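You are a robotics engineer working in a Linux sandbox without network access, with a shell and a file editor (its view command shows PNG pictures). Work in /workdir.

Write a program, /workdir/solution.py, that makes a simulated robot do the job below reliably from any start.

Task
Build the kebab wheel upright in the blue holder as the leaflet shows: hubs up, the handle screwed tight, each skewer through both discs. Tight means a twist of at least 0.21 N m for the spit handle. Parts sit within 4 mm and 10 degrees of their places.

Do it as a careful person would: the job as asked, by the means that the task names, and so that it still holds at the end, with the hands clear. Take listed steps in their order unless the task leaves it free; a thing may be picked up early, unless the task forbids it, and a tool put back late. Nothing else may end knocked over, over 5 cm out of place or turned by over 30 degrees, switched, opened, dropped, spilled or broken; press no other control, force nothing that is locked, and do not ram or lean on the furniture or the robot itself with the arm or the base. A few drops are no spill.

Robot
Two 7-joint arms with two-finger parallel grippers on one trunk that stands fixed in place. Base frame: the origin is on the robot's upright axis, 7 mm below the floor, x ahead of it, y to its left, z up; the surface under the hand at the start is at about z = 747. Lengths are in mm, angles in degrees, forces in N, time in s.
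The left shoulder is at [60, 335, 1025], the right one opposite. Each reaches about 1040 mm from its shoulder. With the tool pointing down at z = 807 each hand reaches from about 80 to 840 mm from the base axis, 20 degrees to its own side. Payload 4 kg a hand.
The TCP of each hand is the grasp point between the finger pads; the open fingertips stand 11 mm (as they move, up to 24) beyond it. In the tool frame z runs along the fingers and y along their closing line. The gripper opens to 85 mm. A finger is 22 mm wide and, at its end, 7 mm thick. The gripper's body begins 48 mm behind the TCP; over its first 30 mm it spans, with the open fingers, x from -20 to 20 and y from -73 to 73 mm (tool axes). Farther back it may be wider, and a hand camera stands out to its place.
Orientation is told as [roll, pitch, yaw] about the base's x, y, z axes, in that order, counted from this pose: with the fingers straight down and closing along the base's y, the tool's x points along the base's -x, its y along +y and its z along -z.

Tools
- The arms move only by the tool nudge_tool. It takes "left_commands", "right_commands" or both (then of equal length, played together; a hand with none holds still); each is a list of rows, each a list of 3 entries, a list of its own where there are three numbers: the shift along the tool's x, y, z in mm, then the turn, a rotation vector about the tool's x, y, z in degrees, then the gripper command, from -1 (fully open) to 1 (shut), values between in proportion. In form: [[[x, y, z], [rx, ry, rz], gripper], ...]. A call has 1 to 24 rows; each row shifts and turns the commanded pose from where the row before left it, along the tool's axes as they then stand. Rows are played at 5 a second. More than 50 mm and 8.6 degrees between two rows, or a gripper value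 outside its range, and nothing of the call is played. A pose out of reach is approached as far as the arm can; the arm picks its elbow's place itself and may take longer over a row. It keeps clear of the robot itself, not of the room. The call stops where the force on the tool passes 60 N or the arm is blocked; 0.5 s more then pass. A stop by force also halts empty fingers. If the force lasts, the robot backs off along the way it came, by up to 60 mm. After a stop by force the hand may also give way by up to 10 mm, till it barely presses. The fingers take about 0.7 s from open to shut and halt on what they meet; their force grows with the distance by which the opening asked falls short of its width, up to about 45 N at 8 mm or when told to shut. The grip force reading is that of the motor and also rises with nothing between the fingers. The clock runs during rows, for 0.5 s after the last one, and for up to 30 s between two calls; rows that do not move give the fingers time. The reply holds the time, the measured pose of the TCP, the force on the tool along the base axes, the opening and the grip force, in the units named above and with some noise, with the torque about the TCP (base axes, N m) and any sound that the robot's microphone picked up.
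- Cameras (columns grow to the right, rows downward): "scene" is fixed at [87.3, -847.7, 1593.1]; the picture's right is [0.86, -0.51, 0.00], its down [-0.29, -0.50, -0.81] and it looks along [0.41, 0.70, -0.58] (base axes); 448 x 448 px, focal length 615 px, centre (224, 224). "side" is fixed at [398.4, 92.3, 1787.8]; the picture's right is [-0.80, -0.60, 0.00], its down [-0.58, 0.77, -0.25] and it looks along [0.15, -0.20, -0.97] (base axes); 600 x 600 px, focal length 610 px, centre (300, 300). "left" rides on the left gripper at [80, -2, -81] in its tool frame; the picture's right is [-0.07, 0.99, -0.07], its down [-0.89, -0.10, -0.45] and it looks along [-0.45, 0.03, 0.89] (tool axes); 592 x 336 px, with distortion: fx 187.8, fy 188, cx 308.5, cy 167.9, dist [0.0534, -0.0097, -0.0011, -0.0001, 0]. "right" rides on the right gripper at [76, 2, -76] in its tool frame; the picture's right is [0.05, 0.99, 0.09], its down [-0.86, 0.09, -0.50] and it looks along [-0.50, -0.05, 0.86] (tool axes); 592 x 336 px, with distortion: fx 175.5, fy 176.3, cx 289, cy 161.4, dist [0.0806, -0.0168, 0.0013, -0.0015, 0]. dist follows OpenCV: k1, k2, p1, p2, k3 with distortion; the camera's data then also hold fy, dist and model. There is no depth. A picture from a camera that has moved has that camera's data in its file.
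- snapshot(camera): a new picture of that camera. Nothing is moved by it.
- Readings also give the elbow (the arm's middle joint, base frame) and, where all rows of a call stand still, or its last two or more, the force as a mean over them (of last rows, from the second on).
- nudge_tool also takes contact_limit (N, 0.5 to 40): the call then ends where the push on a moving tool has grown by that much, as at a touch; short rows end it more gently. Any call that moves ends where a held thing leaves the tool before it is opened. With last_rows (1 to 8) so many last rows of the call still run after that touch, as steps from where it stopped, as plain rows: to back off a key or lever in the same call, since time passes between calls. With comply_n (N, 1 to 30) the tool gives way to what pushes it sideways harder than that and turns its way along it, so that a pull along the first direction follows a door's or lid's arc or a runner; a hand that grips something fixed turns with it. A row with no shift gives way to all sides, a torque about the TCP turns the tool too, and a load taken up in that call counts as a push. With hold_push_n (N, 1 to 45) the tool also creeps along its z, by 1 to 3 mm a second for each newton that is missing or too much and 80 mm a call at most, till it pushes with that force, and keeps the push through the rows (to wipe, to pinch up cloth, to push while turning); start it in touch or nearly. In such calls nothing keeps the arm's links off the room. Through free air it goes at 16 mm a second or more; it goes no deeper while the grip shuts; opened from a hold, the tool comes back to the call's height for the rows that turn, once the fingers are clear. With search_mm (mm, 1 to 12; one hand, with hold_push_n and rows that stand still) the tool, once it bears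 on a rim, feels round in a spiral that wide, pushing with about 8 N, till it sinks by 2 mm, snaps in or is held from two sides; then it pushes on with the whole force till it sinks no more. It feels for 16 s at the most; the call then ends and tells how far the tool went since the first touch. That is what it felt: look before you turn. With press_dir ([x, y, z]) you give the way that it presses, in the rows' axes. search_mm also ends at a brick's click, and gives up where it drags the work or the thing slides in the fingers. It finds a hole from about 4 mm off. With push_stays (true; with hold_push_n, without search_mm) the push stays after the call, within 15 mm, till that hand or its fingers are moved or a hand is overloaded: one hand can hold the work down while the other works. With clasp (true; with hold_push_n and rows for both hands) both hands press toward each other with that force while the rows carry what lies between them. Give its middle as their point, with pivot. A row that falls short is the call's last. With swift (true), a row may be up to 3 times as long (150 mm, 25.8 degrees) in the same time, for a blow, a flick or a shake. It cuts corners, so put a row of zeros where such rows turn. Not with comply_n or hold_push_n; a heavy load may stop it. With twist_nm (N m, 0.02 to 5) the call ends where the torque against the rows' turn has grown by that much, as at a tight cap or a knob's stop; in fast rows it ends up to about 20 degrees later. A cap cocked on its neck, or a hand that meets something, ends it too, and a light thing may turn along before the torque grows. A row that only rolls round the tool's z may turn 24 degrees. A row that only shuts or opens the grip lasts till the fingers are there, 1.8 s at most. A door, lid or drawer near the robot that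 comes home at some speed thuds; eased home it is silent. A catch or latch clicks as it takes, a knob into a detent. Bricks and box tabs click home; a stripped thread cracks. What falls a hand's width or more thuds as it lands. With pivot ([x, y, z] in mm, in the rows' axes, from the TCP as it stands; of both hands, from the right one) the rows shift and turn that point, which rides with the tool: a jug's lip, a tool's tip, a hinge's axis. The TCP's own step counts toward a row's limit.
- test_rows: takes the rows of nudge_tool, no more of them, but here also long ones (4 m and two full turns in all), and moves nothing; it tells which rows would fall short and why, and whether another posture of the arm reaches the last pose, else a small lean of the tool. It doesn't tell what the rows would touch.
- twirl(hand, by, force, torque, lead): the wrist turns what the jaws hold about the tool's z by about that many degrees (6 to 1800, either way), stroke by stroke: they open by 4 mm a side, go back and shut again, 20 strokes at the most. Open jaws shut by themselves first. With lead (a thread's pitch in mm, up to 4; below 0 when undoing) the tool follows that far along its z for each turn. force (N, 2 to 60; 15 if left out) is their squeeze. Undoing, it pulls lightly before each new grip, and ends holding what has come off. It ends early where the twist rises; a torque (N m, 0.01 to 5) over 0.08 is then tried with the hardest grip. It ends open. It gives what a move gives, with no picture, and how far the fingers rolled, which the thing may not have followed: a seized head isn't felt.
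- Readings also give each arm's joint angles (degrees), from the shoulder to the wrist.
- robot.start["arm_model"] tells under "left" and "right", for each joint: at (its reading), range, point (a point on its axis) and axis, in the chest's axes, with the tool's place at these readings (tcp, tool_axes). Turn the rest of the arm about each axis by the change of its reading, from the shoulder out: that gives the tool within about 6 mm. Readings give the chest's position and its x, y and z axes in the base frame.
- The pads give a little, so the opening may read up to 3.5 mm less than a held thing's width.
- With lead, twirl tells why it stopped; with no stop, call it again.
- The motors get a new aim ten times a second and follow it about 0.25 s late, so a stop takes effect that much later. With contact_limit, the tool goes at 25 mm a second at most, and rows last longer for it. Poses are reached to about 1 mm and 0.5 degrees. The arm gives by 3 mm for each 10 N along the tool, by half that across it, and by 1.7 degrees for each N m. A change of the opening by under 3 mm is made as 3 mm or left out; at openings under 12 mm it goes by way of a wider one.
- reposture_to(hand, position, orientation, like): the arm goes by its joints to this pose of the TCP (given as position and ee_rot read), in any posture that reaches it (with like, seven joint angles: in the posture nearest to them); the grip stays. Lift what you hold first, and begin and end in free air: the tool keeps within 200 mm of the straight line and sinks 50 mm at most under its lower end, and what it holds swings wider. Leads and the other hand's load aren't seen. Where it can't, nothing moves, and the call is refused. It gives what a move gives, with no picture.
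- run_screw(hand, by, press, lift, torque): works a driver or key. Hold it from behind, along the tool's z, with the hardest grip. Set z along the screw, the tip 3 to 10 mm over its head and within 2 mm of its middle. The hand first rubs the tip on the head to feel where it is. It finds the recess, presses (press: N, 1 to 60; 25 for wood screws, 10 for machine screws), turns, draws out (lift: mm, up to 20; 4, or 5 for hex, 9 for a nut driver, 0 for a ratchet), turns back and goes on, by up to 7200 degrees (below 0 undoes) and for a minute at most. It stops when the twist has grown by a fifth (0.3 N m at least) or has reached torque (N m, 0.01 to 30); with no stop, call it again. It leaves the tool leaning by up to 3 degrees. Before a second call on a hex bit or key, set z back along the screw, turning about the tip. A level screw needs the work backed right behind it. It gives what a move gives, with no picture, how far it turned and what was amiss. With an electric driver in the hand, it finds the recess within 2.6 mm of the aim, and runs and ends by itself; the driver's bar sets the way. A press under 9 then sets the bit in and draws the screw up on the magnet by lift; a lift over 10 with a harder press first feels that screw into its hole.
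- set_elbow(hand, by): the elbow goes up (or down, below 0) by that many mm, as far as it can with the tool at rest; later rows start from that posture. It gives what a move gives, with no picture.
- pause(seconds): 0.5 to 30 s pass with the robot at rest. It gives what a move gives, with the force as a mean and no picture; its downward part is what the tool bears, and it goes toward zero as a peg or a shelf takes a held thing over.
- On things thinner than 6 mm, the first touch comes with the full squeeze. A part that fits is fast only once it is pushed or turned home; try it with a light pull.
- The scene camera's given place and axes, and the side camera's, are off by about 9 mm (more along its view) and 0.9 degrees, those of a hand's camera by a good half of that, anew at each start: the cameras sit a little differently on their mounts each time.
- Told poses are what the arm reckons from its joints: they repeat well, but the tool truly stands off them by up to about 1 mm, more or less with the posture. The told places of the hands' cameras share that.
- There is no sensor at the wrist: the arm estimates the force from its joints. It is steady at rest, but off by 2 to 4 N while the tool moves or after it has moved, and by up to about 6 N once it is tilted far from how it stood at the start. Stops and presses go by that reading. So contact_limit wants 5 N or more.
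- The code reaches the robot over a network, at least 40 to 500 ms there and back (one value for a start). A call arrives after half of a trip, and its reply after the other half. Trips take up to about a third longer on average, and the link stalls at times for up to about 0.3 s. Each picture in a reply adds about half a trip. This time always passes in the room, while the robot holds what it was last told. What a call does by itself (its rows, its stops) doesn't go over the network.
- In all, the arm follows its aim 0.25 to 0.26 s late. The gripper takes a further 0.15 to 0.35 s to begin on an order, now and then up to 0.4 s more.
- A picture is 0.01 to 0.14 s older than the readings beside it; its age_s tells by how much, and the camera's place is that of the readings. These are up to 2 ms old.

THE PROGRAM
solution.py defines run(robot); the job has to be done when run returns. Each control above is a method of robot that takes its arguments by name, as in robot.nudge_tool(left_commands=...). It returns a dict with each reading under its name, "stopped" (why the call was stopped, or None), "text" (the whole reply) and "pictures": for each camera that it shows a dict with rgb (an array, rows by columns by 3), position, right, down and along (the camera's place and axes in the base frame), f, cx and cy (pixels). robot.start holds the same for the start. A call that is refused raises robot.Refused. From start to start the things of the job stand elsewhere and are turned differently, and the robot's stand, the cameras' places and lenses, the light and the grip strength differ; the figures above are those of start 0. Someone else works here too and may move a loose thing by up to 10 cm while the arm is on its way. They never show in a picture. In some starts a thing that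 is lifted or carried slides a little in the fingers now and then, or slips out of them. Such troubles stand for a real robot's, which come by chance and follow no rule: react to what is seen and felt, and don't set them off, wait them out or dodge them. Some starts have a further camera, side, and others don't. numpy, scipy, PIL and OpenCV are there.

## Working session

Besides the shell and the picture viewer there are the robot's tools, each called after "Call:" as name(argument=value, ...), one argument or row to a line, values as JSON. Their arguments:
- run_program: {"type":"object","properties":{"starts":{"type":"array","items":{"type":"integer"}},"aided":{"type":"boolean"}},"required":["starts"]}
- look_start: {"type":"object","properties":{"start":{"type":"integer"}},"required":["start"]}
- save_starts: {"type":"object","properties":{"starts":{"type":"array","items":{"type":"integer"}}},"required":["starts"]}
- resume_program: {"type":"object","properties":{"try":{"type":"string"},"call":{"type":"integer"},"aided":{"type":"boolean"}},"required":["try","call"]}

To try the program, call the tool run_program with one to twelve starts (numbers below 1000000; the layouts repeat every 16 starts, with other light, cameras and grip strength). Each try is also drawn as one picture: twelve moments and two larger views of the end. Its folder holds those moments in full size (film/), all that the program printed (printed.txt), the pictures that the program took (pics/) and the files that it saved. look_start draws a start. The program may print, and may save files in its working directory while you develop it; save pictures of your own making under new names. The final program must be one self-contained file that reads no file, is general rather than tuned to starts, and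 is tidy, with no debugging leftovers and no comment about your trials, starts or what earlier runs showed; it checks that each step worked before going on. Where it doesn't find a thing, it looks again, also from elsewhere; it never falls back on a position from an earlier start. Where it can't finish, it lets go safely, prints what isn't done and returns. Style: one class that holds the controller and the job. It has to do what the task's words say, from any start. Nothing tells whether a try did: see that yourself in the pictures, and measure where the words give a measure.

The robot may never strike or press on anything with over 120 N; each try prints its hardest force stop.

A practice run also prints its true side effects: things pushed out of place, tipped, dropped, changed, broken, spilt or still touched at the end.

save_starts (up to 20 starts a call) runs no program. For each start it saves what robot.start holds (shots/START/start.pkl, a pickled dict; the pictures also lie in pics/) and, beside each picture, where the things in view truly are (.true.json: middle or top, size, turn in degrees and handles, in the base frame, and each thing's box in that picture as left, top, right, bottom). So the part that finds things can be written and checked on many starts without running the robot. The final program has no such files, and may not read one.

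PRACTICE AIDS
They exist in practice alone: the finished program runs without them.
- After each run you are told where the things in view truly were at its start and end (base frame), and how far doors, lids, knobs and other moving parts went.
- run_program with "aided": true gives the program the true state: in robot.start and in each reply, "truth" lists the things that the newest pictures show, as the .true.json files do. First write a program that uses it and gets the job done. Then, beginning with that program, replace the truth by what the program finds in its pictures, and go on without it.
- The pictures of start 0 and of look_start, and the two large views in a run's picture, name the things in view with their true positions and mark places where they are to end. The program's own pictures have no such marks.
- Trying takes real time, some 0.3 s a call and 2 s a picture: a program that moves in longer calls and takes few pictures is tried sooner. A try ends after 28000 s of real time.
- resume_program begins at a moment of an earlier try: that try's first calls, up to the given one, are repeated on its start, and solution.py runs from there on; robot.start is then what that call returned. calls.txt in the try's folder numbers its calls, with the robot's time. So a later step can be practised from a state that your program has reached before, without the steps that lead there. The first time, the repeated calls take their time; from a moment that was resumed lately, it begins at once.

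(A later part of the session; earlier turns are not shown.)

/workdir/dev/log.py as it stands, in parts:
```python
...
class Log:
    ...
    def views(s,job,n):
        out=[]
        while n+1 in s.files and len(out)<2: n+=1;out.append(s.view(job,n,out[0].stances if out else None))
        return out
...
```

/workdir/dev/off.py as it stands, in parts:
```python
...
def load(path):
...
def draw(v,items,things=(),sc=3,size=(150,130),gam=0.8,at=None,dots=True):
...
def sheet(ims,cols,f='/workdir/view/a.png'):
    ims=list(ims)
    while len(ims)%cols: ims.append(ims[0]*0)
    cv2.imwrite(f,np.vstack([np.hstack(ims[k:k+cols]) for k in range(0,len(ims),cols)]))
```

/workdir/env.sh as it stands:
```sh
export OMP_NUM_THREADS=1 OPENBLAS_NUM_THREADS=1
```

```bash
cd /workdir && cat > dev/v1.py <<'EOF'
exec(open('/workdir/dev/log.py').read())
# v1.py run n1,n2,.. [scale]  : raw views after call n with the job's things drawn
L=Log(sys.argv[1]);ims=[]
sc=float(sys.argv[3]) if len(sys.argv)>3 else 1.3
for n in map(int,sys.argv[2].split(',')):
    job=L.job(n)
    for v in L.views(job,n): ims.append(draw(v,job.things,job.things,sc=sc,size=None,dots=len(sys.argv)>4))
sheet(ims,2)
EOF
. ./env.sh; python3 dev/v1.py 013_start1 449,454; for s in 5 7 10 11; do echo == $s; tail -22 runs/013_start$s/diag.txt | cut -c1-220; done
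```

```text
== 5
                0.33 rod [ -0.3   0.6 116.5] tilt 0.4 yaw -0.5 ERR [-0.3  0.7  0.5] ttilt 0 tyaw -0
 167   394   insert 60.38 [-0.94 -1.87  0.  ] [-0.26 -0.32  2.53] False
 170   398   sight 
                0.48 disc* [ -0.5  -0.1 257.3] tilt 0.6 yaw -0.6 ERR [-0.5 -0.   1.3] ttilt 1 tyaw -1 
                0.32 rod [ -0.1   0.3 116.2] tilt 0.6 yaw -0.6 ERR [-0.2  0.4  0.2] ttilt 0 tyaw -0
 170   398   insert 60.54 [-0.17 -0.89 -0.  ] [0.08 0.18 0.04] False
 173   402   sight 
                0.50 disc* [ -0.6  -1.1 239.9] tilt 0.6 yaw -0.6 ERR [-0.6  0.   0.9] ttilt 1 tyaw -1 
                0.11 rod [ -0.7   0.6 116.2] tilt 0.6 yaw -0.6 ERR [-0.8  0.7  0.2] ttilt 0 tyaw -0
 173   402   insert 43.14 [-0.51  1.02 -0.  ] [-0.17 -0.11  0.04] None
 177   412   ! nudge_tool ['stopped in row 13 (left hand): the force on the tool changed by as much as was asked']
 179   412   sight 
                0.49 disc* [ -0.8  -1.  197.7] tilt 0.2 yaw -0.8 ERR [0.2 0.1 0.8] ttilt 0 tyaw -1 
                0.31 rod [ -0.2   0.4 117. ] tilt 0.5 yaw -0.6 ERR [-0.2  0.5  1. ] ttilt 0 tyaw -0
 183   418  sight 
                0.32 rod [  0.1   0.4 117.7] tilt 0.5 yaw -0.6 ERR [0.1 0.5 1.7] ttilt 0 tyaw -0 
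                0.49 disc [ -0.1  -0.5 197.9] tilt 0.1 yaw -0.9 ERR [-0.2 -0.4  1.9] ttilt 0 tyaw -1
 183   418 > pick spit handle
 187   433  approach 10 4.78 left [-188.  -81.   65.] az 89 tilt 46 cam -91 w 37.6 F [2.5, -1.1, -0.2] phi 45
 188   433  measure 0.2 handle [-188.7 -133.3   13. ] tilt 91.1 yaw 2.3 ERR [-12.8  -0.2  -1. ] ttilt 90 tyaw 3
 188   433  TROUBLE in take the spit handle is no longer where it was
 188   433  TROUBLE in pick the spit handle is no longer where it was
== 7
 201   495     sight 
                0.50 handle* [-113.2  183.1   18.5] tilt 90.4 yaw -3.0 ERR [-0.4  0.9 -3.1] ttilt 90 tyaw -4
 201   495     insert 4.24 [-0.58 -0.46 -0.41] [-0.03 -0.57 -6.68] None
 206   502     sight 
                0.56 handle* [-112.7  181.7   22. ] tilt 89.8 yaw -4.2 ERR [ 0.1 -0.5 -0.7] ttilt 89 tyaw -4
 206   502     insert 7.5 [0.24 0.29 0.27] [-0.09  0.3   5.91] None
 211   509     sight 
                0.49 handle* [-113.   182.8   19.7] tilt 89.9 yaw -3.6 ERR [-0.1  0.6 -1.9] ttilt 89 tyaw -4
 211   509     insert 5.25 [-0.35 -0.28 -0.33] [ 0.23 -0.11 -5.94] None
 214   513     sight 
                0.56 handle* [-112.7  181.5   22.4] tilt 90.5 yaw -3.4 ERR [ 0.1 -0.7 -0.2] ttilt 90 tyaw -4
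 214   513     insert 8.17 [0.3  0.37 0.46] [-0.51 -0.23  5.63] None
 217   517     sight 
                0.49 handle* [-113.   183.    20.3] tilt 89.9 yaw -3.5 ERR [-0.2 -0.2 -2.3] ttilt 89 tyaw -3
 217   517     insert 5.86 [-0.44 -0.36 -0.46] [ 0.33 -0.22 -5.64] None
 222   524     sight 
                0.58 handle* [-112.5  181.9   22.4] tilt 90.1 yaw -3.9 ERR [ 0.3 -0.3 -0.2] ttilt 89 tyaw -4
 222   524     insert 8.01 [0.22 0.27 0.05] [-0.23  0.08  6.08] None
 223   528     TROUBLE in insert the spit handle doesn't go into its place
 223   528    TROUBLE in put the spit handle doesn't go into its place
 223   528   TROUBLE in shift_aside the spit handle doesn't go into its place
 223   528  TROUBLE in pick the spit handle doesn't go into its place
== 10
                0.64 holder [-0.  0. 23.] tilt 0.0 yaw 0.0
  92   210   insert 20.79 [-0.22  0.21  0.01] [ 1.18  0.2  -0.55] False
  95   217   ! nudge_tool ['stopped in row 2 (right hand): the force on the tool changed by as much as was asked']
  97   217   sight 
                0.44 rod* [  0.6  -0.  135.8] tilt 0.2 yaw -1.2 ERR [ 0.6 -0.7 -0.2] ttilt 0 tyaw -3 
                0.64 holder [-0.  0. 23.] tilt 0.0 yaw 0.0
  97   217   insert 19.81 [-0.19  0.36 -0.  ] [-0.15  0.13  1.17] stopped in row 2 (right hand): the force on the tool changed by as much as was asked; the commanded pose now lies on the row's line, as far along as the t
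 100   220   sight 
                0.27 rod* [  4.4   1.  136.4] tilt 4.7 yaw -0.6 ERR [ 4.4  0.4 -1.4] ttilt 0 tyaw -3 
                0.66 holder [-0.  0. 23.] tilt 0.0 yaw 0.0
 100   220   insert 20.74 [ 0.87 -4.06  0.34] [-4.63 -0.81  0.65] False
 105   228   sight 
                0.47 rod* [ -3.5  -0.3 138.1] tilt 2.0 yaw 0.3 ERR [ 0.3  0.  -0.3] ttilt 2 tyaw -0 
                0.63 holder [-0.  0. 23.] tilt 0.0 yaw 0.0
 105   228   insert 22.18 [-0.26  0.17  0.01] [ 2.    0.14 -0.29] False
 110   234   sight 
                0.31 rod* [  7.1   2.1 138.3] tilt 0.3 yaw 2.1 ERR [7.  1.5 0.4] ttilt 0 tyaw -3 
                0.66 holder [-0.  0. 23.] tilt 0.0 yaw 0.0
 110   234   insert 22.32 [-1.83  7.   -0.01] [-0.16  0.3  -2.06] False
 113   241   ! nudge_tool ['stopped in row 3 (right hand): the held thing left the tool']
 113   241   TROUBLE in insert the spit rod slipped out of the fingers
 113   241  TROUBLE in put the spit rod slipped out of the fingers
== 11
  98   270 > put
 100   280  watch right [-129.  -19.  229.] az -170 tilt 53 cam 72 w 85.0 F [0.4, 1.1, 0.2]
 100   280  > insert
 102   280   sight 
                0.72 sleeve* [  0.2   1.2 299. ] tilt 0.1 yaw 0.1 ERR [0.1 1.1 0.8] ttilt 0 tyaw -0 
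                0.45 rod [  0.4   0.3 117.3] tilt 0.1 yaw -0.6 ERR [0.4 1.2 1.1] ttilt 0 tyaw -1
 102   280   insert 160.72 [ 0.97 -0.61 -0.  ] [-0.16  0.15 -0.  ] False
 105   283   sight 
                0.73 sleeve* [  0.9  -0.4 281.6] tilt 0.1 yaw 0.4 ERR [-0.1  1.5  0.4] ttilt 0 tyaw -0 
                0.46 rod [  0.7   0.4 117.3] tilt 0.2 yaw -0.5 ERR [0.7 1.2 1.1] ttilt 0 tyaw -1
 105   283   insert 143.32 [-0.2   0.09  0.  ] [0.08 0.1  0.  ] None
 111   296   sight 
                0.59 sleeve* [  0.3   0.  137.7] tilt 0.6 yaw 0.0 ERR [0.3 0.9 0.5] ttilt 0 tyaw -0 
                0.40 rod [  0.5   0.2 117. ] tilt 0.3 yaw -0.5 ERR [0.5 1.  0.9] ttilt 0 tyaw -1
 115   302  sight 
                0.37 rod [  0.4   0.5 116.3] tilt 0.1 yaw -0.6 ERR [0.3 1.4 0.2] ttilt 0 tyaw -1 
                0.62 sleeve [  0.4   0.6 137.6] tilt 0.2 yaw 0.0 ERR [0.4 1.4 0.5] ttilt 0 tyaw -0
 115   302 > pick skewer disc
 120   322  approach 49 4.26 left [  5. 261.  78.] az -72 tilt 30 cam -71 w 38.0 F [-0.6, 1.3, -0.8] phi 30
 121   322  measure 0.02 disc [ -6.  294.1   9. ] tilt 0.0 yaw -26.4 ERR [-20.   70.9  -0.1] ttilt 0 tyaw -28
 121   322  TROUBLE in take the skewer disc is no longer where it was
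 121   322  TROUBLE in pick the skewer disc is no longer where it was
```

View /workdir/view/a.png

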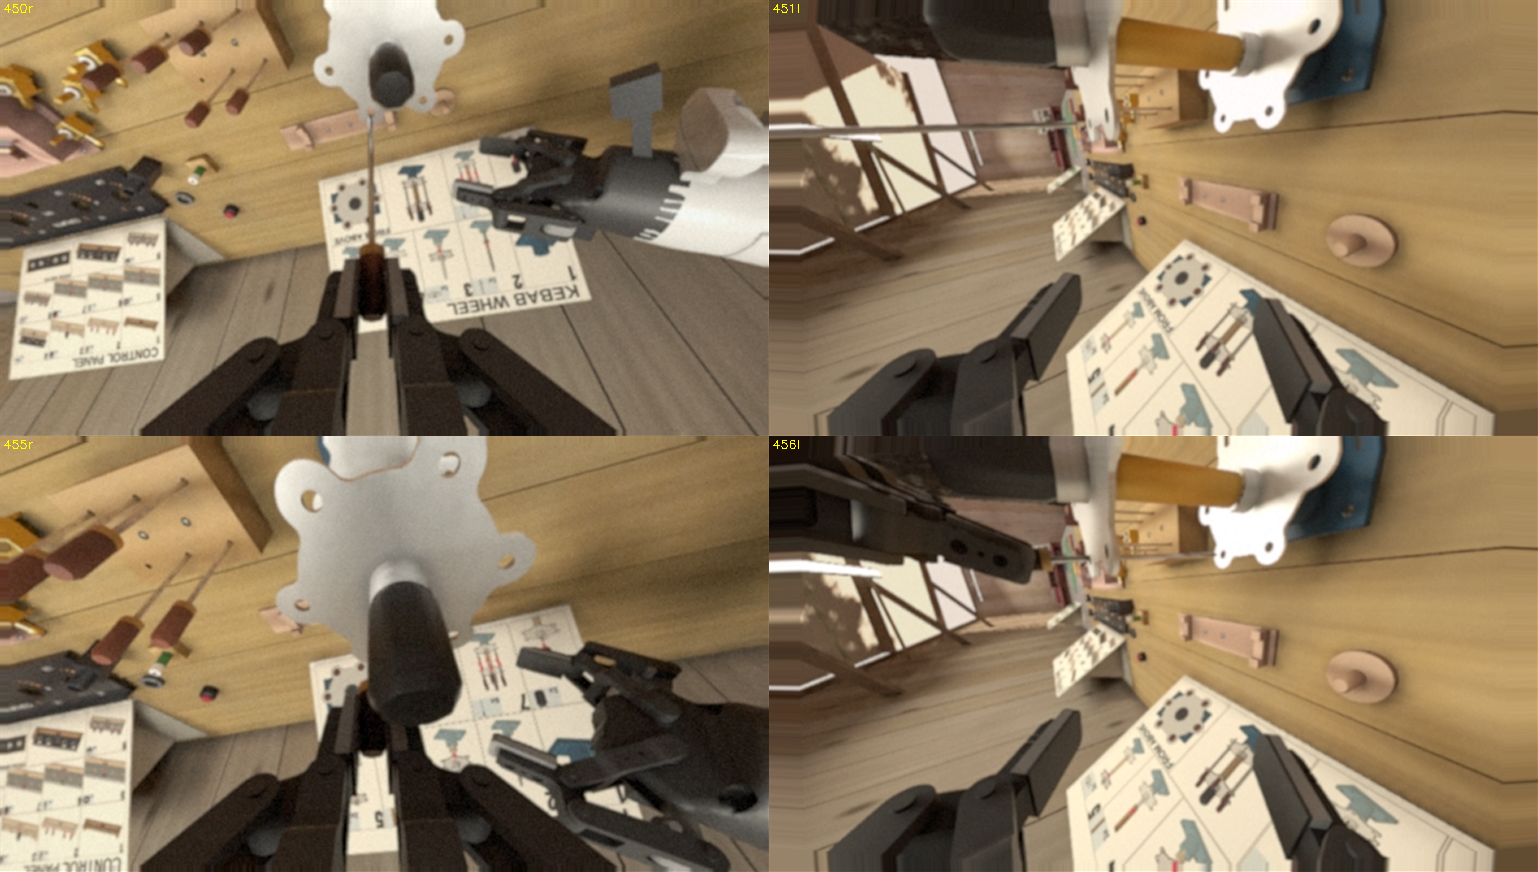

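```bash
cd /workdir && . ./env.sh; grep -n "pick spit rod" runs/013_start10/diag.txt; sed -n '/pick spit rod/,$p' runs/013_start10/diag.txt | head -40 | cut -c1-200; python3 dev/v1.py 013_start10 90,98,108 1.2 d; grep -n -A32 "make_room" runs/013_start5/diag.txt | cut -c1-200
```

```text
16:  31   106 > pick spit rod
  31   106 > pick spit rod
  33   117  approach 6 11.1 right [ 135. -115.   88.] az -109 tilt 28 cam 100 w 24.1 F [1.0, 0.0, -0.6] phi 65
  34   117  measure 0.47 rod [147.7 -95.   24. ] tilt 90.0 yaw -29.9 ERR [-0.  -0.5 -0.6] ttilt 90 tyaw 30
  38   126  take 14.0
  38   126 > put
  41   143  watch left [ 28. 177. 191.] az 113 tilt 42 cam 154 w 85.0 F [0.2, -1.0, -0.3]
  41   143  > insert
  43   143   sight 
                0.45 rod* [  0.2   0.8 178.1] tilt 0.1 yaw -0.3 ERR [-0.2 -0.1  0.4] ttilt 0 tyaw -1 
                0.69 holder [ 0.  0. 23.] tilt 0.0 yaw 0.0
  43   143   insert 62.12 [-0.84  0.13  0.  ] [-0.08  0.03  0.28] False
  46   147   sight 
                0.44 rod* [  0.3   0.6 160.1] tilt 0.2 yaw 0.5 ERR [ 0.1 -0.2  0.4] ttilt 0 tyaw -1 
                0.69 holder [ 0.  0. 23.] tilt 0.0 yaw 0.0
  46   147   insert 44.06 [-0.49  0.08 -0.  ] [-0.15 -0.04 -0.5 ] None
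  50   156   ! nudge_tool ['stopped in row 5 (right hand): the force on the tool changed by as much as was asked']
  52   156   sight 
                0.30 rod* [  3.5   1.  131.7] tilt 3.8 yaw -0.2 ERR [ 4.1  0.5 -1.2] ttilt 0 tyaw -3 
                0.64 holder [ 0.  0. 23.] tilt 0.0 yaw 0.0
  52   156   insert 15.96 [ 0.32 -3.27  0.22] [-3.71 -0.56  0.25] stopped in row 5 (right hand): the force on the tool changed by as much as was asked; the commanded pose now lies on the row's line, a
  55   160   sight 
                0.31 rod* [  3.8   0.8 137.8] tilt 3.9 yaw -0.8 ERR [ 4.1  0.2 -1. ] ttilt 0 tyaw -3 
                0.65 holder [ 0.  0. 23.] tilt 0.0 yaw 0.0
  55   160   insert 22.05 [ 0.6  -3.34  0.23] [-3.9  -0.62  0.8 ] False
  60   167   sight 
                0.31 rod* [  0.7   0.2 138.2] tilt 1.5 yaw 0.4 ERR [ 2.8  0.4 -0.8] ttilt 2 tyaw -1 
                0.66 holder [-0.  0. 23.] tilt 0.0 yaw 0.0
  60   167   insert 22.27 [ 0.02 -2.06  0.05] [-1.5  -0.07 -0.35] False
  63   171   sight 
                0.45 rod* [ -3.   -0.5 138.7] tilt 1.9 yaw 0.8 ERR [ 0.  -0.3 -0.1] ttilt 2 tyaw -0 
                0.67 holder [-0.  0. 23.] tilt 0.0 yaw 0.0
  63   171   insert 22.75 [-0.21  0.44  0.02] [ 1.86  0.25 -0.77] False
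  68   177   sight 
                0.31 rod* [  3.8   0.8 138. ] tilt 4.0 yaw -0.9 ERR [ 3.9  0.2 -1.2] ttilt 0 tyaw -3 
                0.67 holder [-0.  0. 23.] tilt 0.0 yaw 0.0
  68   177   insert 22.25 [ 0.74 -3.37  0.24] [-3.91 -0.66  0.96] False
  73   184   sight 
                0.45 rod* [ -2.1  -0.6 137.8] tilt 1.3 yaw 0.4 ERR [ 0.1 -0.3 -0. ] ttilt 2 tyaw -1 
                0.67 holder [-0.  0. 23.] tilt 0.0 yaw 0.0
  73   184   insert 21.8 [-0.3   0.16  0.01] [ 1.26  0.4  -0.36] False
15:  29    96 > make_room
16-  31   102  > shift_aside spit handle
17-  31   102   approach 0
18-  31   102   approach 0
19-  31   102   approach 0
20-  33   114   approach 8 15.25 right [ 38. -76.  86.] az -68 tilt 0 cam 67 w 56.2 F [0.3, -1.4, -0.8] phi 90
21-  34   114   measure 0.39 handle [ 40.2 -75.9  13.4] tilt 90.0 yaw -20.3 ERR [-0.8  0.2  0.7] ttilt 90 tyaw -20
22-  38   122   take 44.8
23-  38   122   > put
24-  41   137    watch left [-71.   2. 142.] az 78 tilt 53 cam 109 w 85.0 F [-0.6, -1.0, 1.0]
25-  41   137    > insert
26-  43   137     sight 
27-                0.64 handle* [-188.  -133.4   37.9] tilt 90.0 yaw 2.1 ERR [0.9 0.7 0.2] ttilt 90 tyaw -8
28-  43   137     insert 23.97 [0.67 0.07 0.31] [0.   0.69 6.14] False
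29-  46   140     sight 
30-                0.63 handle* [-188.9 -133.2   37.5] tilt 90.2 yaw 2.6 ERR [ 1.  -0.2 -0.3] ttilt 90 tyaw 4
31-  46   140     insert 23.62 [-0.04  0.    0.18] [-0.19  0.23 -0.1 ] False
32-  49   143     sight 
33-                0.47 handle* [-189.1 -132.6   22.5] tilt 89.4 yaw 3.5 ERR [ 0.9  0.4 -0.2] ttilt 90 tyaw -1
34-  49   143     insert 8.33 [ 0.16  0.   -0.4 ] [ 0.64 -0.71 -0.37] None
35-  51   148     ! nudge_tool ['stopped in row 9 (right hand): the force on the tool changed by as much as was asked']
36-  53   148     sight 
37-                0.30 handle* [-187.7 -133.    11.2] tilt 91.0 yaw 2.0 ERR [ 1.3  0.1 -1.5] ttilt 90 tyaw 4
38-  57   153    sight 
39-                0.14 handle [-187.8 -133.5   12. ] tilt 91.1 yaw 2.0 ERR [-11.8  -0.5  -0.7] ttilt 90 tyaw 3
40-  60   166 > pick spit rod
41-  62   176  approach 17 9.14 right [ 132. -131.   86.] az -92 tilt 25 cam 88 w 24.3 F [-2.2, 0.4, 1.2] phi 65
42-  63   176  measure 0.55 rod [ 134.4 -112.5   24.3] tilt 90.0 yaw -29.9 ERR [-0.6  0.5  1.5] ttilt 90 tyaw 30
43-  67   184  take 14.8
44-  67   184 > put
45-  71   201  watch left [ 98. 147. 208.] az 118 tilt 33 cam 134 w 85.0 F [1.5, 0.5, 0.3]
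46-  71   201  > insert
47-  73   201   sight 
```

View /workdir/view/a.png

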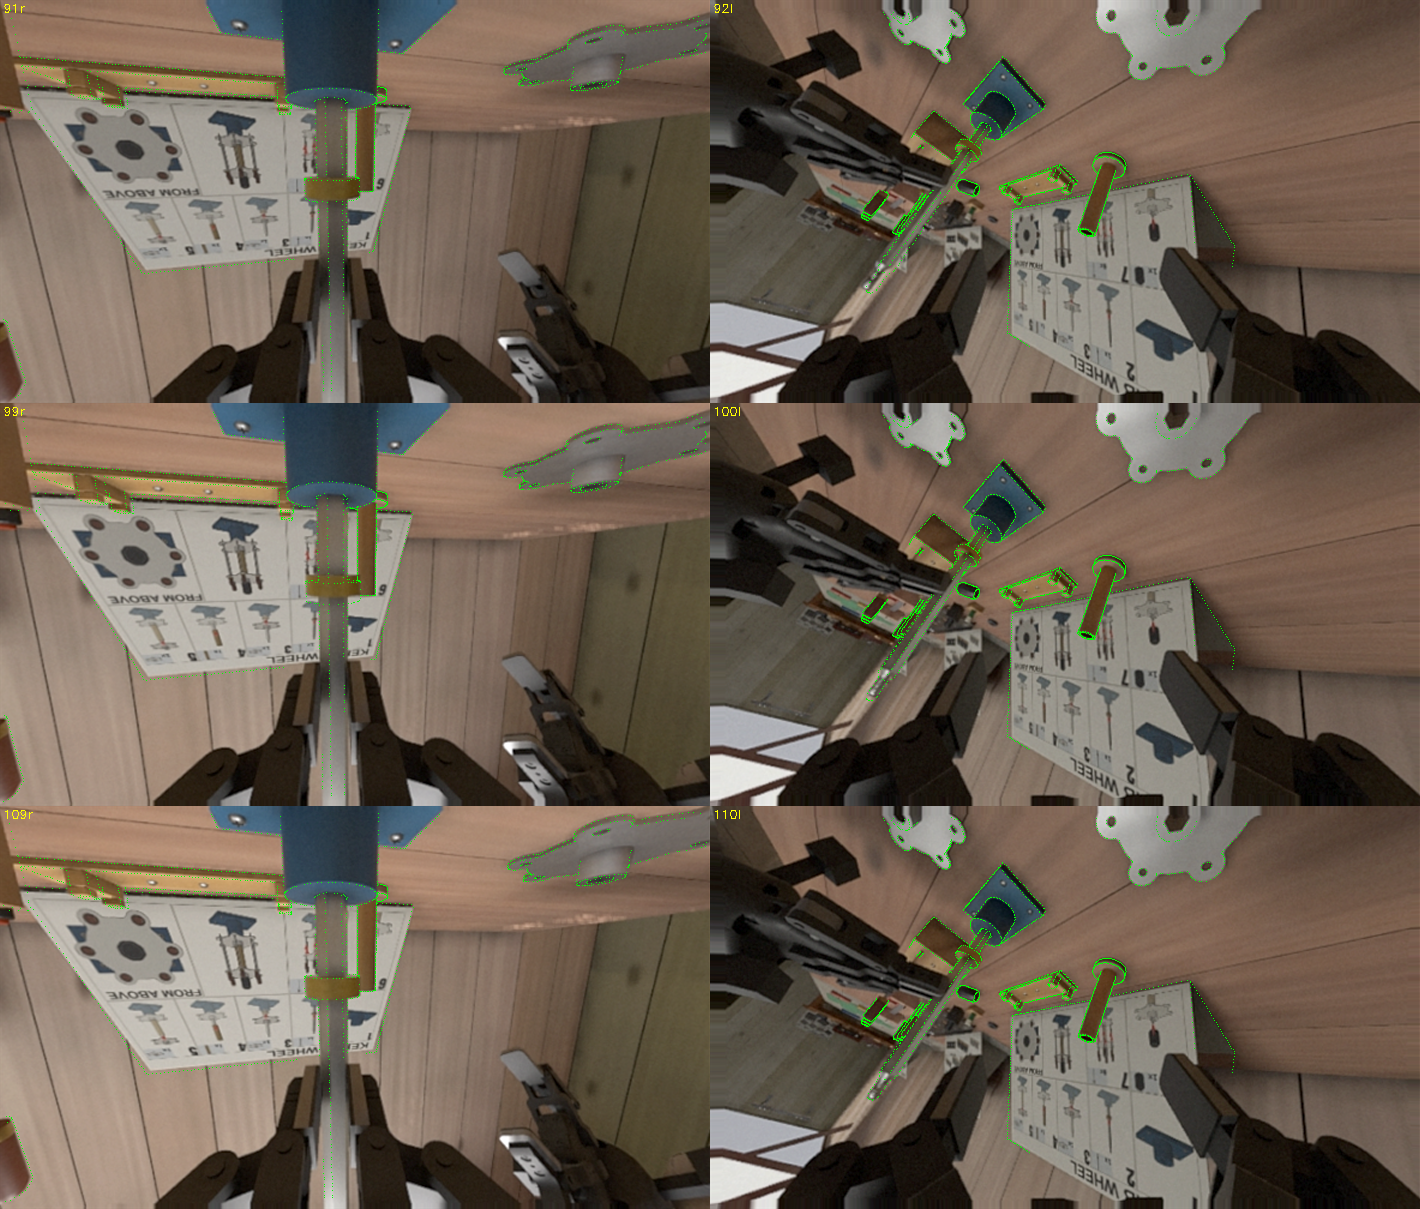

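```bash
cd /workdir && cat > dev/fo.py <<'EOF'
import pickle,sys,numpy as np
# fo.py run arm a b : readings of calls a..b
C=pickle.load(open(f'/workdir/runs/{sys.argv[1]}/log.pkl','rb'))['calls'];h=sys.argv[2]
for n in range(int(sys.argv[3]),min(len(C),int(sys.argv[4]))+1):
    name,kw,r=C[n-1]
    if name=='snapshot' or name=='nudge_tool' and h+'_commands' not in kw: continue
    print(n,name[:5],len(kw.get(h+'_commands',[])),{k[:7]:v for k,v in kw.items() if 'comm' not in k} or '',r[h+'_position'],r[h+'_ee_rot'],'F',r[h+'_ft_force'],'T',r[h+'_wrist_torque'],r[h+'_gripper_width'],'STOP'*bool(r['stopped']))
EOF
python3 dev/fo.py 013_start10 right 38 64; echo; python3 dev/fo.py 013_start1 right 438 455; grep -n "stopped" runs/013_start*/diag.txt | wc -l; python3 - <<'EOF'
import json,glob,collections
c=collections.Counter()
for f in glob.glob('/workdir/shots/*/pics/*scene*.true.json'):
    d=json.load(open(f)); d=d if isinstance(d,list) else d.get('things',d)
    for t in d:
        if t['name'] in('skewer disc','spit handle','spit rod','spacer sleeve','kebab skewer'): c[t['name'],t['tilt']]+=1
print(c)
EOF
ls shots | tr '\n' ' '
```

```text
38 nudge 9  [774.0, -14.1, 834.5] [13.2, 24.4, -80.2] F [0.9, -0.8, -2.6] T [0.18, 0.12, 0.1] 14.0 
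39 nudge 24  [620.8, 91.5, 922.5] [-0.3, -64.9, 16.9] F [2.0, -1.1, -1.3] T [-0.19, 0.32, -0.04] 14.0 
44 nudge 5 {'contact': 9} [620.7, 91.2, 904.6] [-0.2, -64.9, 16.8] F [1.0, -1.1, -2.1] T [-0.09, -0.19, -0.06] 14.0 
47 nudge 3  [620.2, 90.2, 899.8] [-0.7, -65.0, 16.8] F [1.1, -2.3, -3.4] T [0.01, -0.21, 0.23] 14.0 
48 nudge 3  [620.9, 90.9, 899.0] [-0.7, -65.0, 16.8] F [1.2, -2.6, -3.1] T [-0.05, -0.28, 0.19] 14.0 
49 nudge 3  [619.8, 91.2, 899.3] [0.3, -65.2, 15.9] F [1.6, -2.5, -3.2] T [-0.01, -0.08, 0.25] 14.0 
50 nudge 13 {'contact': 9} [621.0, 90.9, 876.7] [0.2, -65.4, 16.3] F [2.5, -1.2, -3.3] T [-0.23, 0.06, 0.15] 14.0 STOP
53 nudge 4  [620.8, 90.7, 884.6] [-0.2, -64.8, 16.4] F [1.0, 0.1, -7.6] T [0.11, -0.24, 0.14] 14.0 
56 nudge 5  [617.8, 89.9, 883.4] [-0.6, -68.8, 17.7] F [5.1, 1.7, -5.8] T [0.07, 0.25, 0.26] 14.0 
57 nudge 3  [617.8, 89.8, 883.4] [-0.6, -68.9, 17.6] F [5.3, 1.6, -5.6] T [0.07, 0.27, 0.27] 14.0 
58 nudge 3  [617.7, 89.8, 883.5] [-0.9, -68.7, 17.7] F [5.6, 2.0, -6.1] T [0.11, -0.02, 0.25] 14.0 
61 nudge 4  [616.8, 90.0, 883.4] [-1.7, -70.0, 18.2] F [5.3, 0.9, -6.2] T [0.09, 0.05, 0.39] 14.3 
64 nudge 4  [618.3, 90.2, 885.6] [-1.0, -68.4, 16.6] F [3.2, 0.6, -4.3] T [0.24, -0.19, 0.18] 14.3 

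438 nudge 24  [561.9, 17.8, 1111.4] [12.9, -2.1, -75.3] F [-1.5, 1.0, 0.0] T [-0.08, -0.15, 0.0] 12.6 
439 nudge 10  [566.3, 81.2, 1124.9] [1.1, -25.5, -15.8] F [-0.2, 1.8, -1.3] T [-0.09, -0.05, -0.09] 12.6 
445 nudge 3  [564.7, 82.1, 1124.5] [0.7, -24.8, -15.2] F [-0.4, 0.7, 1.5] T [-0.01, 0.11, 0.0] 12.6 
446 nudge 3  [565.4, 82.5, 1125.3] [0.2, -24.7, -15.0] F [0.0, 1.9, 1.4] T [-0.2, 0.09, -0.09] 12.6 
449 nudge 5 {'contact': 9} [565.0, 81.8, 1108.8] [0.2, -24.7, -15.0] F [0.8, 3.0, 0.3] T [-0.25, 0.23, -0.15] 12.6 
452 nudge 3  [566.0, 83.5, 1103.9] [0.2, -24.7, -15.0] F [-0.3, 2.5, 1.7] T [-0.17, 0.14, -0.01] 12.6 
453 nudge 3  [565.2, 82.6, 1104.1] [0.2, -24.7, -15.0] F [-0.6, 1.3, 0.9] T [-0.03, 0.04, 0.01] 12.6 
454 nudge 17 {'contact': 9} [565.6, 82.8, 988.9] [0.2, -24.7, -15.0] F [-0.4, 2.2, 1.4] T [-0.22, 0.16, 0.01] 12.6 
17
Counter({('kebab skewer', 1): 120, ('skewer disc', 0): 40, ('spit rod', 90): 20, ('spacer sleeve', 0): 20, ('spit handle', 90): 20})
0 1 10 11 12 13 14 15 16 17 18 19 2 3 4 5 6 7 8 9 
```

```bash
cd /workdir && grep "stroke" runs/013_start1/diag.txt | cut -c1-200; grep -n "^ *[0-9]* *[0-9]* > " runs/013_start1/diag.txt
```

```text
 285   638  stroke -8.54 4.79 26.6 None [-2.4, 1.2, -2.5] [-0.02, -0.24, 0.24]
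 297   665  stroke -9.36 7.47 26.6 None [-0.5, 0.1, -1.1] [0.21, 0.02, 0.03]
 306   684  stroke -9.77 11.51 26.6 None [-0.6, 3.3, -1.1] [0.07, -0.22, 0.06]
 318   712  stroke -9.9 12.11 27.4 None [-1.6, 1.6, -1.2] [-0.05, -0.44, 0.08]
 330   737  stroke -10.03 10.62 26.6 None [0.5, 1.7, -1.5] [0.18, 0.09, 0.05]
 342   761  stroke -10.8 11.77 27.4 None [0.8, 1.5, -1.5] [-0.07, 0.04, -0.03]
 354   785  stroke -11.5 10.03 26.6 None [2.8, 2.6, -2.4] [-0.36, 0.13, -0.14]
 365   808  stroke -12.94 5.96 26.6 None [-2.3, 1.8, -0.4] [0.13, -0.43, 0.01]
 377   832  stroke -13.02 5.58 26.3 None [-1.0, 2.3, -1.7] [0.04, -0.21, -0.05]
 388   858  stroke -13.72 2.16 26.6 None [2.1, 2.3, -3.5] [-0.16, 0.02, 0.05]
 400   882  stroke -14.15 1.32 26.6 None [-0.2, 1.1, -2.5] [-0.31, -0.27, 0.08]
 412   907  stroke -16.0 2.65 26.6 None [-0.1, 2.6, -5.1] [-0.17, 0.33, 0.08]
 423   927  stroke -16.24 -2.88 26.6 STOP [-1.6, 2.1, -2.1] [-0.26, 0.07, -0.04]
1:   0     0 > survey
8:  24    57 > find_bore
15:  32   116 > make_room
40:  71   200 > pick spit rod
44:  78   219 > put
70: 106   265 > pick skewer disc
74: 117   297 > put
95: 139   339 > pick spacer sleeve
99: 150   373 > put
120: 172   412 > pick skewer disc
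124: 183   445 > put
146: 205   481 > pick spit handle
150: 215   509 > put
199: 270   590 > screw_handle
255: 429   944 > pick kebab skewer
259: 437   968 > put
```

```bash
cd /workdir && . ./env.sh; sed -n '146,208p' runs/013_start1/diag.txt | grep -v "disc \[" | grep -v "sight $" | cut -c1-170; python3 dev/v1.py 013_start1 262,283 1.2 d
```

```text
 205   481 > pick spit handle
 210   501  approach 58 2.63 left [-147.  -37.   93.] az -140 tilt 15 cam -135 w 38.1 F [0.3, 1.2, 0.0] phi 15
 211   501  measure 0.41 handle [-133.   -26.7   22.6] tilt 1.2 yaw 3.0 ERR [-1.1  0.2  1.5] ttilt 0 tyaw 4
 215   509  take 27.8
 215   509 > put
 218   524  watch right [ -36. -119.  258.] az -133 tilt 28 cam 130 w 85.0 F [0.5, 1.5, 1.7]
 218   524  > insert
                0.24 handle* [  1.9 -11.6 265.8] tilt 3.2 yaw -1.7 ERR [ 0.9 -8.7 -3.3] ttilt 1 tyaw -1 
 220   524   insert 29.48 [-7.25 -9.02  0.49] [-3.22 -0.15  0.12] False
                0.42 handle* [  1.5   7.  269.2] tilt 2.9 yaw -1.5 ERR [ 0.5 -0.1 -0.9] ttilt 2 tyaw -1 
 223   528   insert 32.9 [5.78 6.8  0.44] [ 2.66 -1.19 -0.18] False
                0.57 handle* [  1.2  -0.2 269.7] tilt 0.6 yaw -1.1 ERR [ 0.1 -0.4  0.6] ttilt 1 tyaw -1 
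 228   534   insert 33.49 [-0.11  0.95  0.  ] [ 0.14  0.6  -0.51] False
                0.17 handle* [  3.  -10.8 248.7] tilt 0.7 yaw -0.6 ERR [ 1.  -8.9 -3.4] ttilt 1 tyaw -2 
 231   538   insert 12.2 [-6.24 -8.26  0.12] [-0.5   0.42 -1.03] None
                0.32 handle* [  0.    6.4 252.9] tilt 1.5 yaw -2.1 ERR [-0.  -1.7 -1.2] ttilt 1 tyaw -3 
 236   545   insert 16.68 [4.12 6.56 0.16] [ 0.57 -1.35  0.48] None
                0.51 handle* [  1.8   1.3 254.3] tilt 0.9 yaw -1.4 ERR [-0.3  0.1  0.2] ttilt 1 tyaw -2 
 241   551   insert 18.1 [ 1.17  1.49 -0.02] [-0.1   0.94 -0.23] None
                0.26 handle* [  1.6  -4.8 253.3] tilt 1.3 yaw -2.2 ERR [ 0.5 -2.9 -0.9] ttilt 1 tyaw -2 
 246   557   insert 16.83 [-2.78 -3.05  0.04] [-1.19 -0.48  0.56] None
                0.23 handle* [  3.6  -1.1 254.2] tilt 2.0 yaw -1.4 ERR [ 1.5 -3.2 -0.9] ttilt 1 tyaw -2 
 251   563   insert 17.74 [ 1.01 -2.07  0.07] [-2.01 -0.05 -0.2 ] None
                0.37 handle* [  0.3   1.5 253.9] tilt 3.0 yaw -1.7 ERR [ 0.3 -0.6 -0.2] ttilt 3 tyaw -2 
 256   570   insert 17.5 [0.59 4.05 0.21] [ 2.93 -0.42  0.1 ] None
                0.42 handle* [  1.8   0.5 253.9] tilt 1.0 yaw -1.3 ERR [ 0.7 -0.6 -0.2] ttilt 2 tyaw -1 
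 261   576   insert 17.4 [0.3  1.22 0.  ] [ 0.36  0.96 -0.29] None
                0.15 handle* [  1.  -10.1 219.1] tilt 12.9 yaw -2.8 ERR [ -1.1 -10.2 -16. ] ttilt 0 tyaw -2 
                0.22 handle [ -0.1 -10.7 219.6] tilt 13.1 yaw -7.8 ERR [ -2.1  -9.9 -15.6] ttilt 0 tyaw -2
 270   590 > screw_handle
 277   620  watch right [ 43. -94. 177.] az -57 tilt 64 cam 55 w 85.0 F [0.5, -1.9, 0.7]
                0.19 handle [ -3.9  -7.1 219.6] tilt 12.9 yaw -14.0 ERR [ -5.9  -6.3 -15.6] ttilt 0 tyaw -2
 285   638  stroke -8.54 4.79 26.6 None [-2.4, 1.2, -2.5] [-0.02, -0.24, 0.24]
                0.10 handle [  7.8   3.8 218.6] tilt 13.3 yaw -16.7 ERR [  5.8   4.7 -15.5] ttilt 0 tyaw -1
 297   665  stroke -9.36 7.47 26.6 None [-0.5, 0.1, -1.1] [0.21, 0.02, 0.03]Traceback (most recent call last):
  File "/workdir/dev/v1.py", line 6, in <module>
    job=L.job(n)
  File "<string>", line 22, in job
KeyError: 262
```

View /workdir/view/a.png

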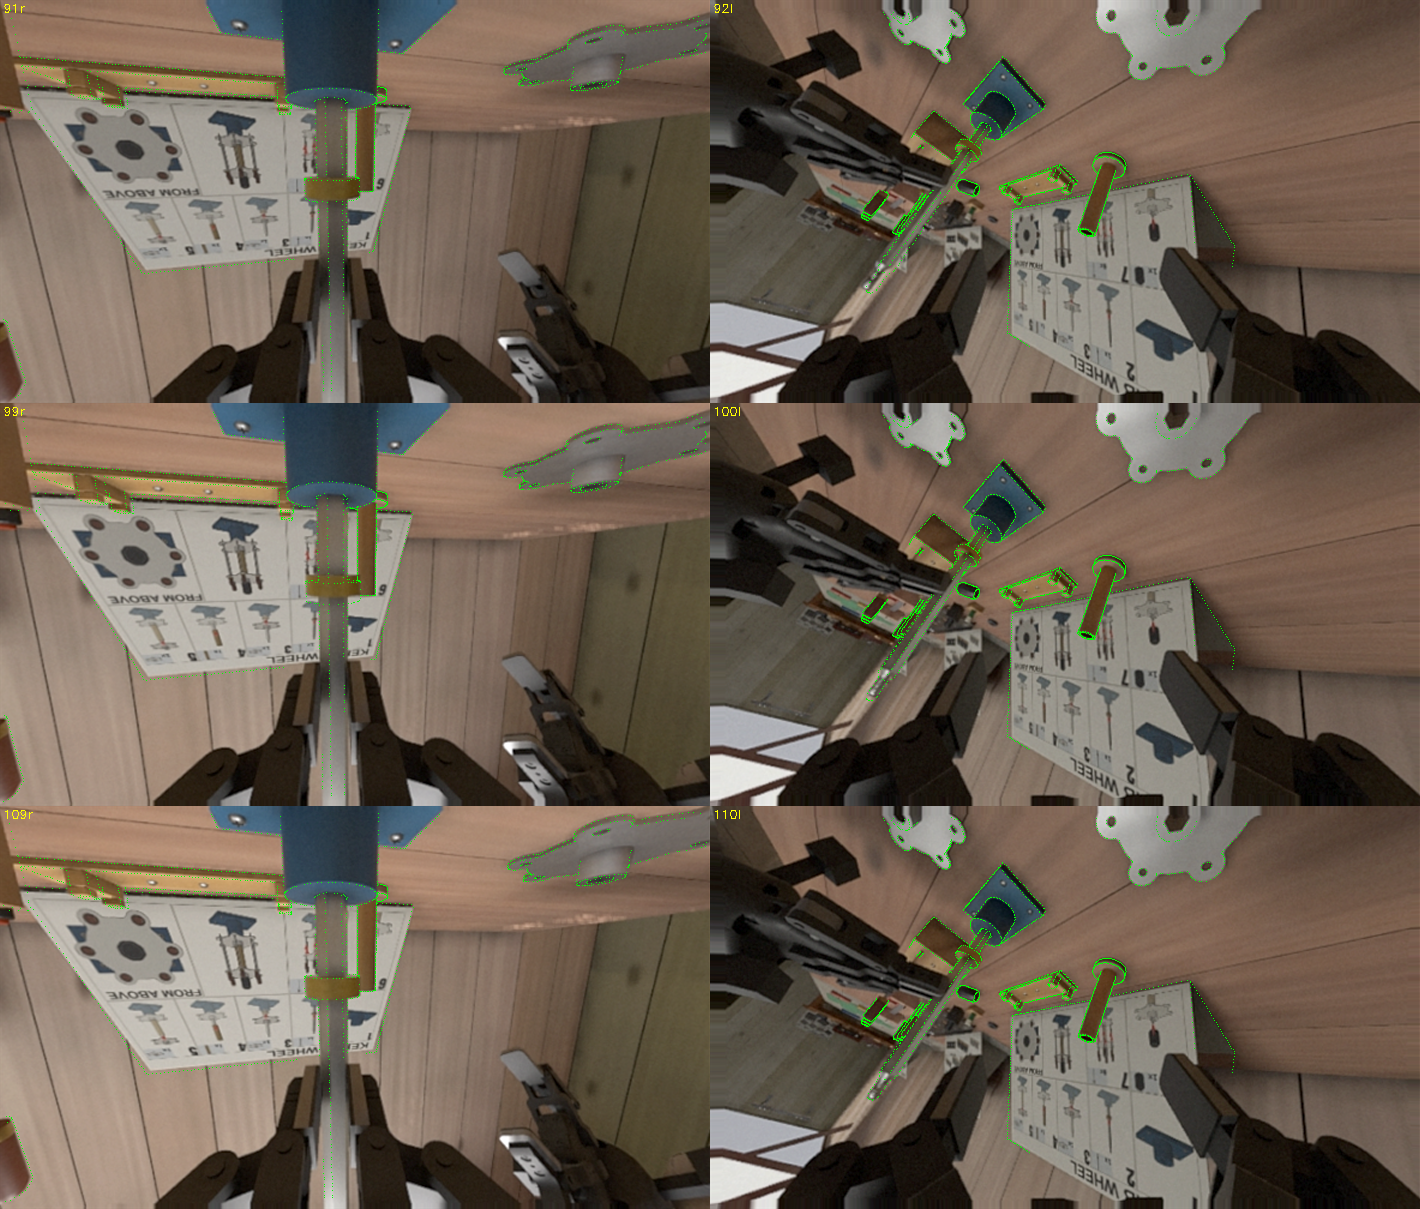

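```bash
cd /workdir && . ./env.sh; python3 - <<'EOF'
import pickle
print([k for k in pickle.load(open('/workdir/runs/013_start1/log.pkl','rb'))['states'] if 255<k<290])
EOF
python3 dev/v1.py 013_start1 218,277 1.3 d
```

```text
[259, 264, 268, 270, 277, 288]
```

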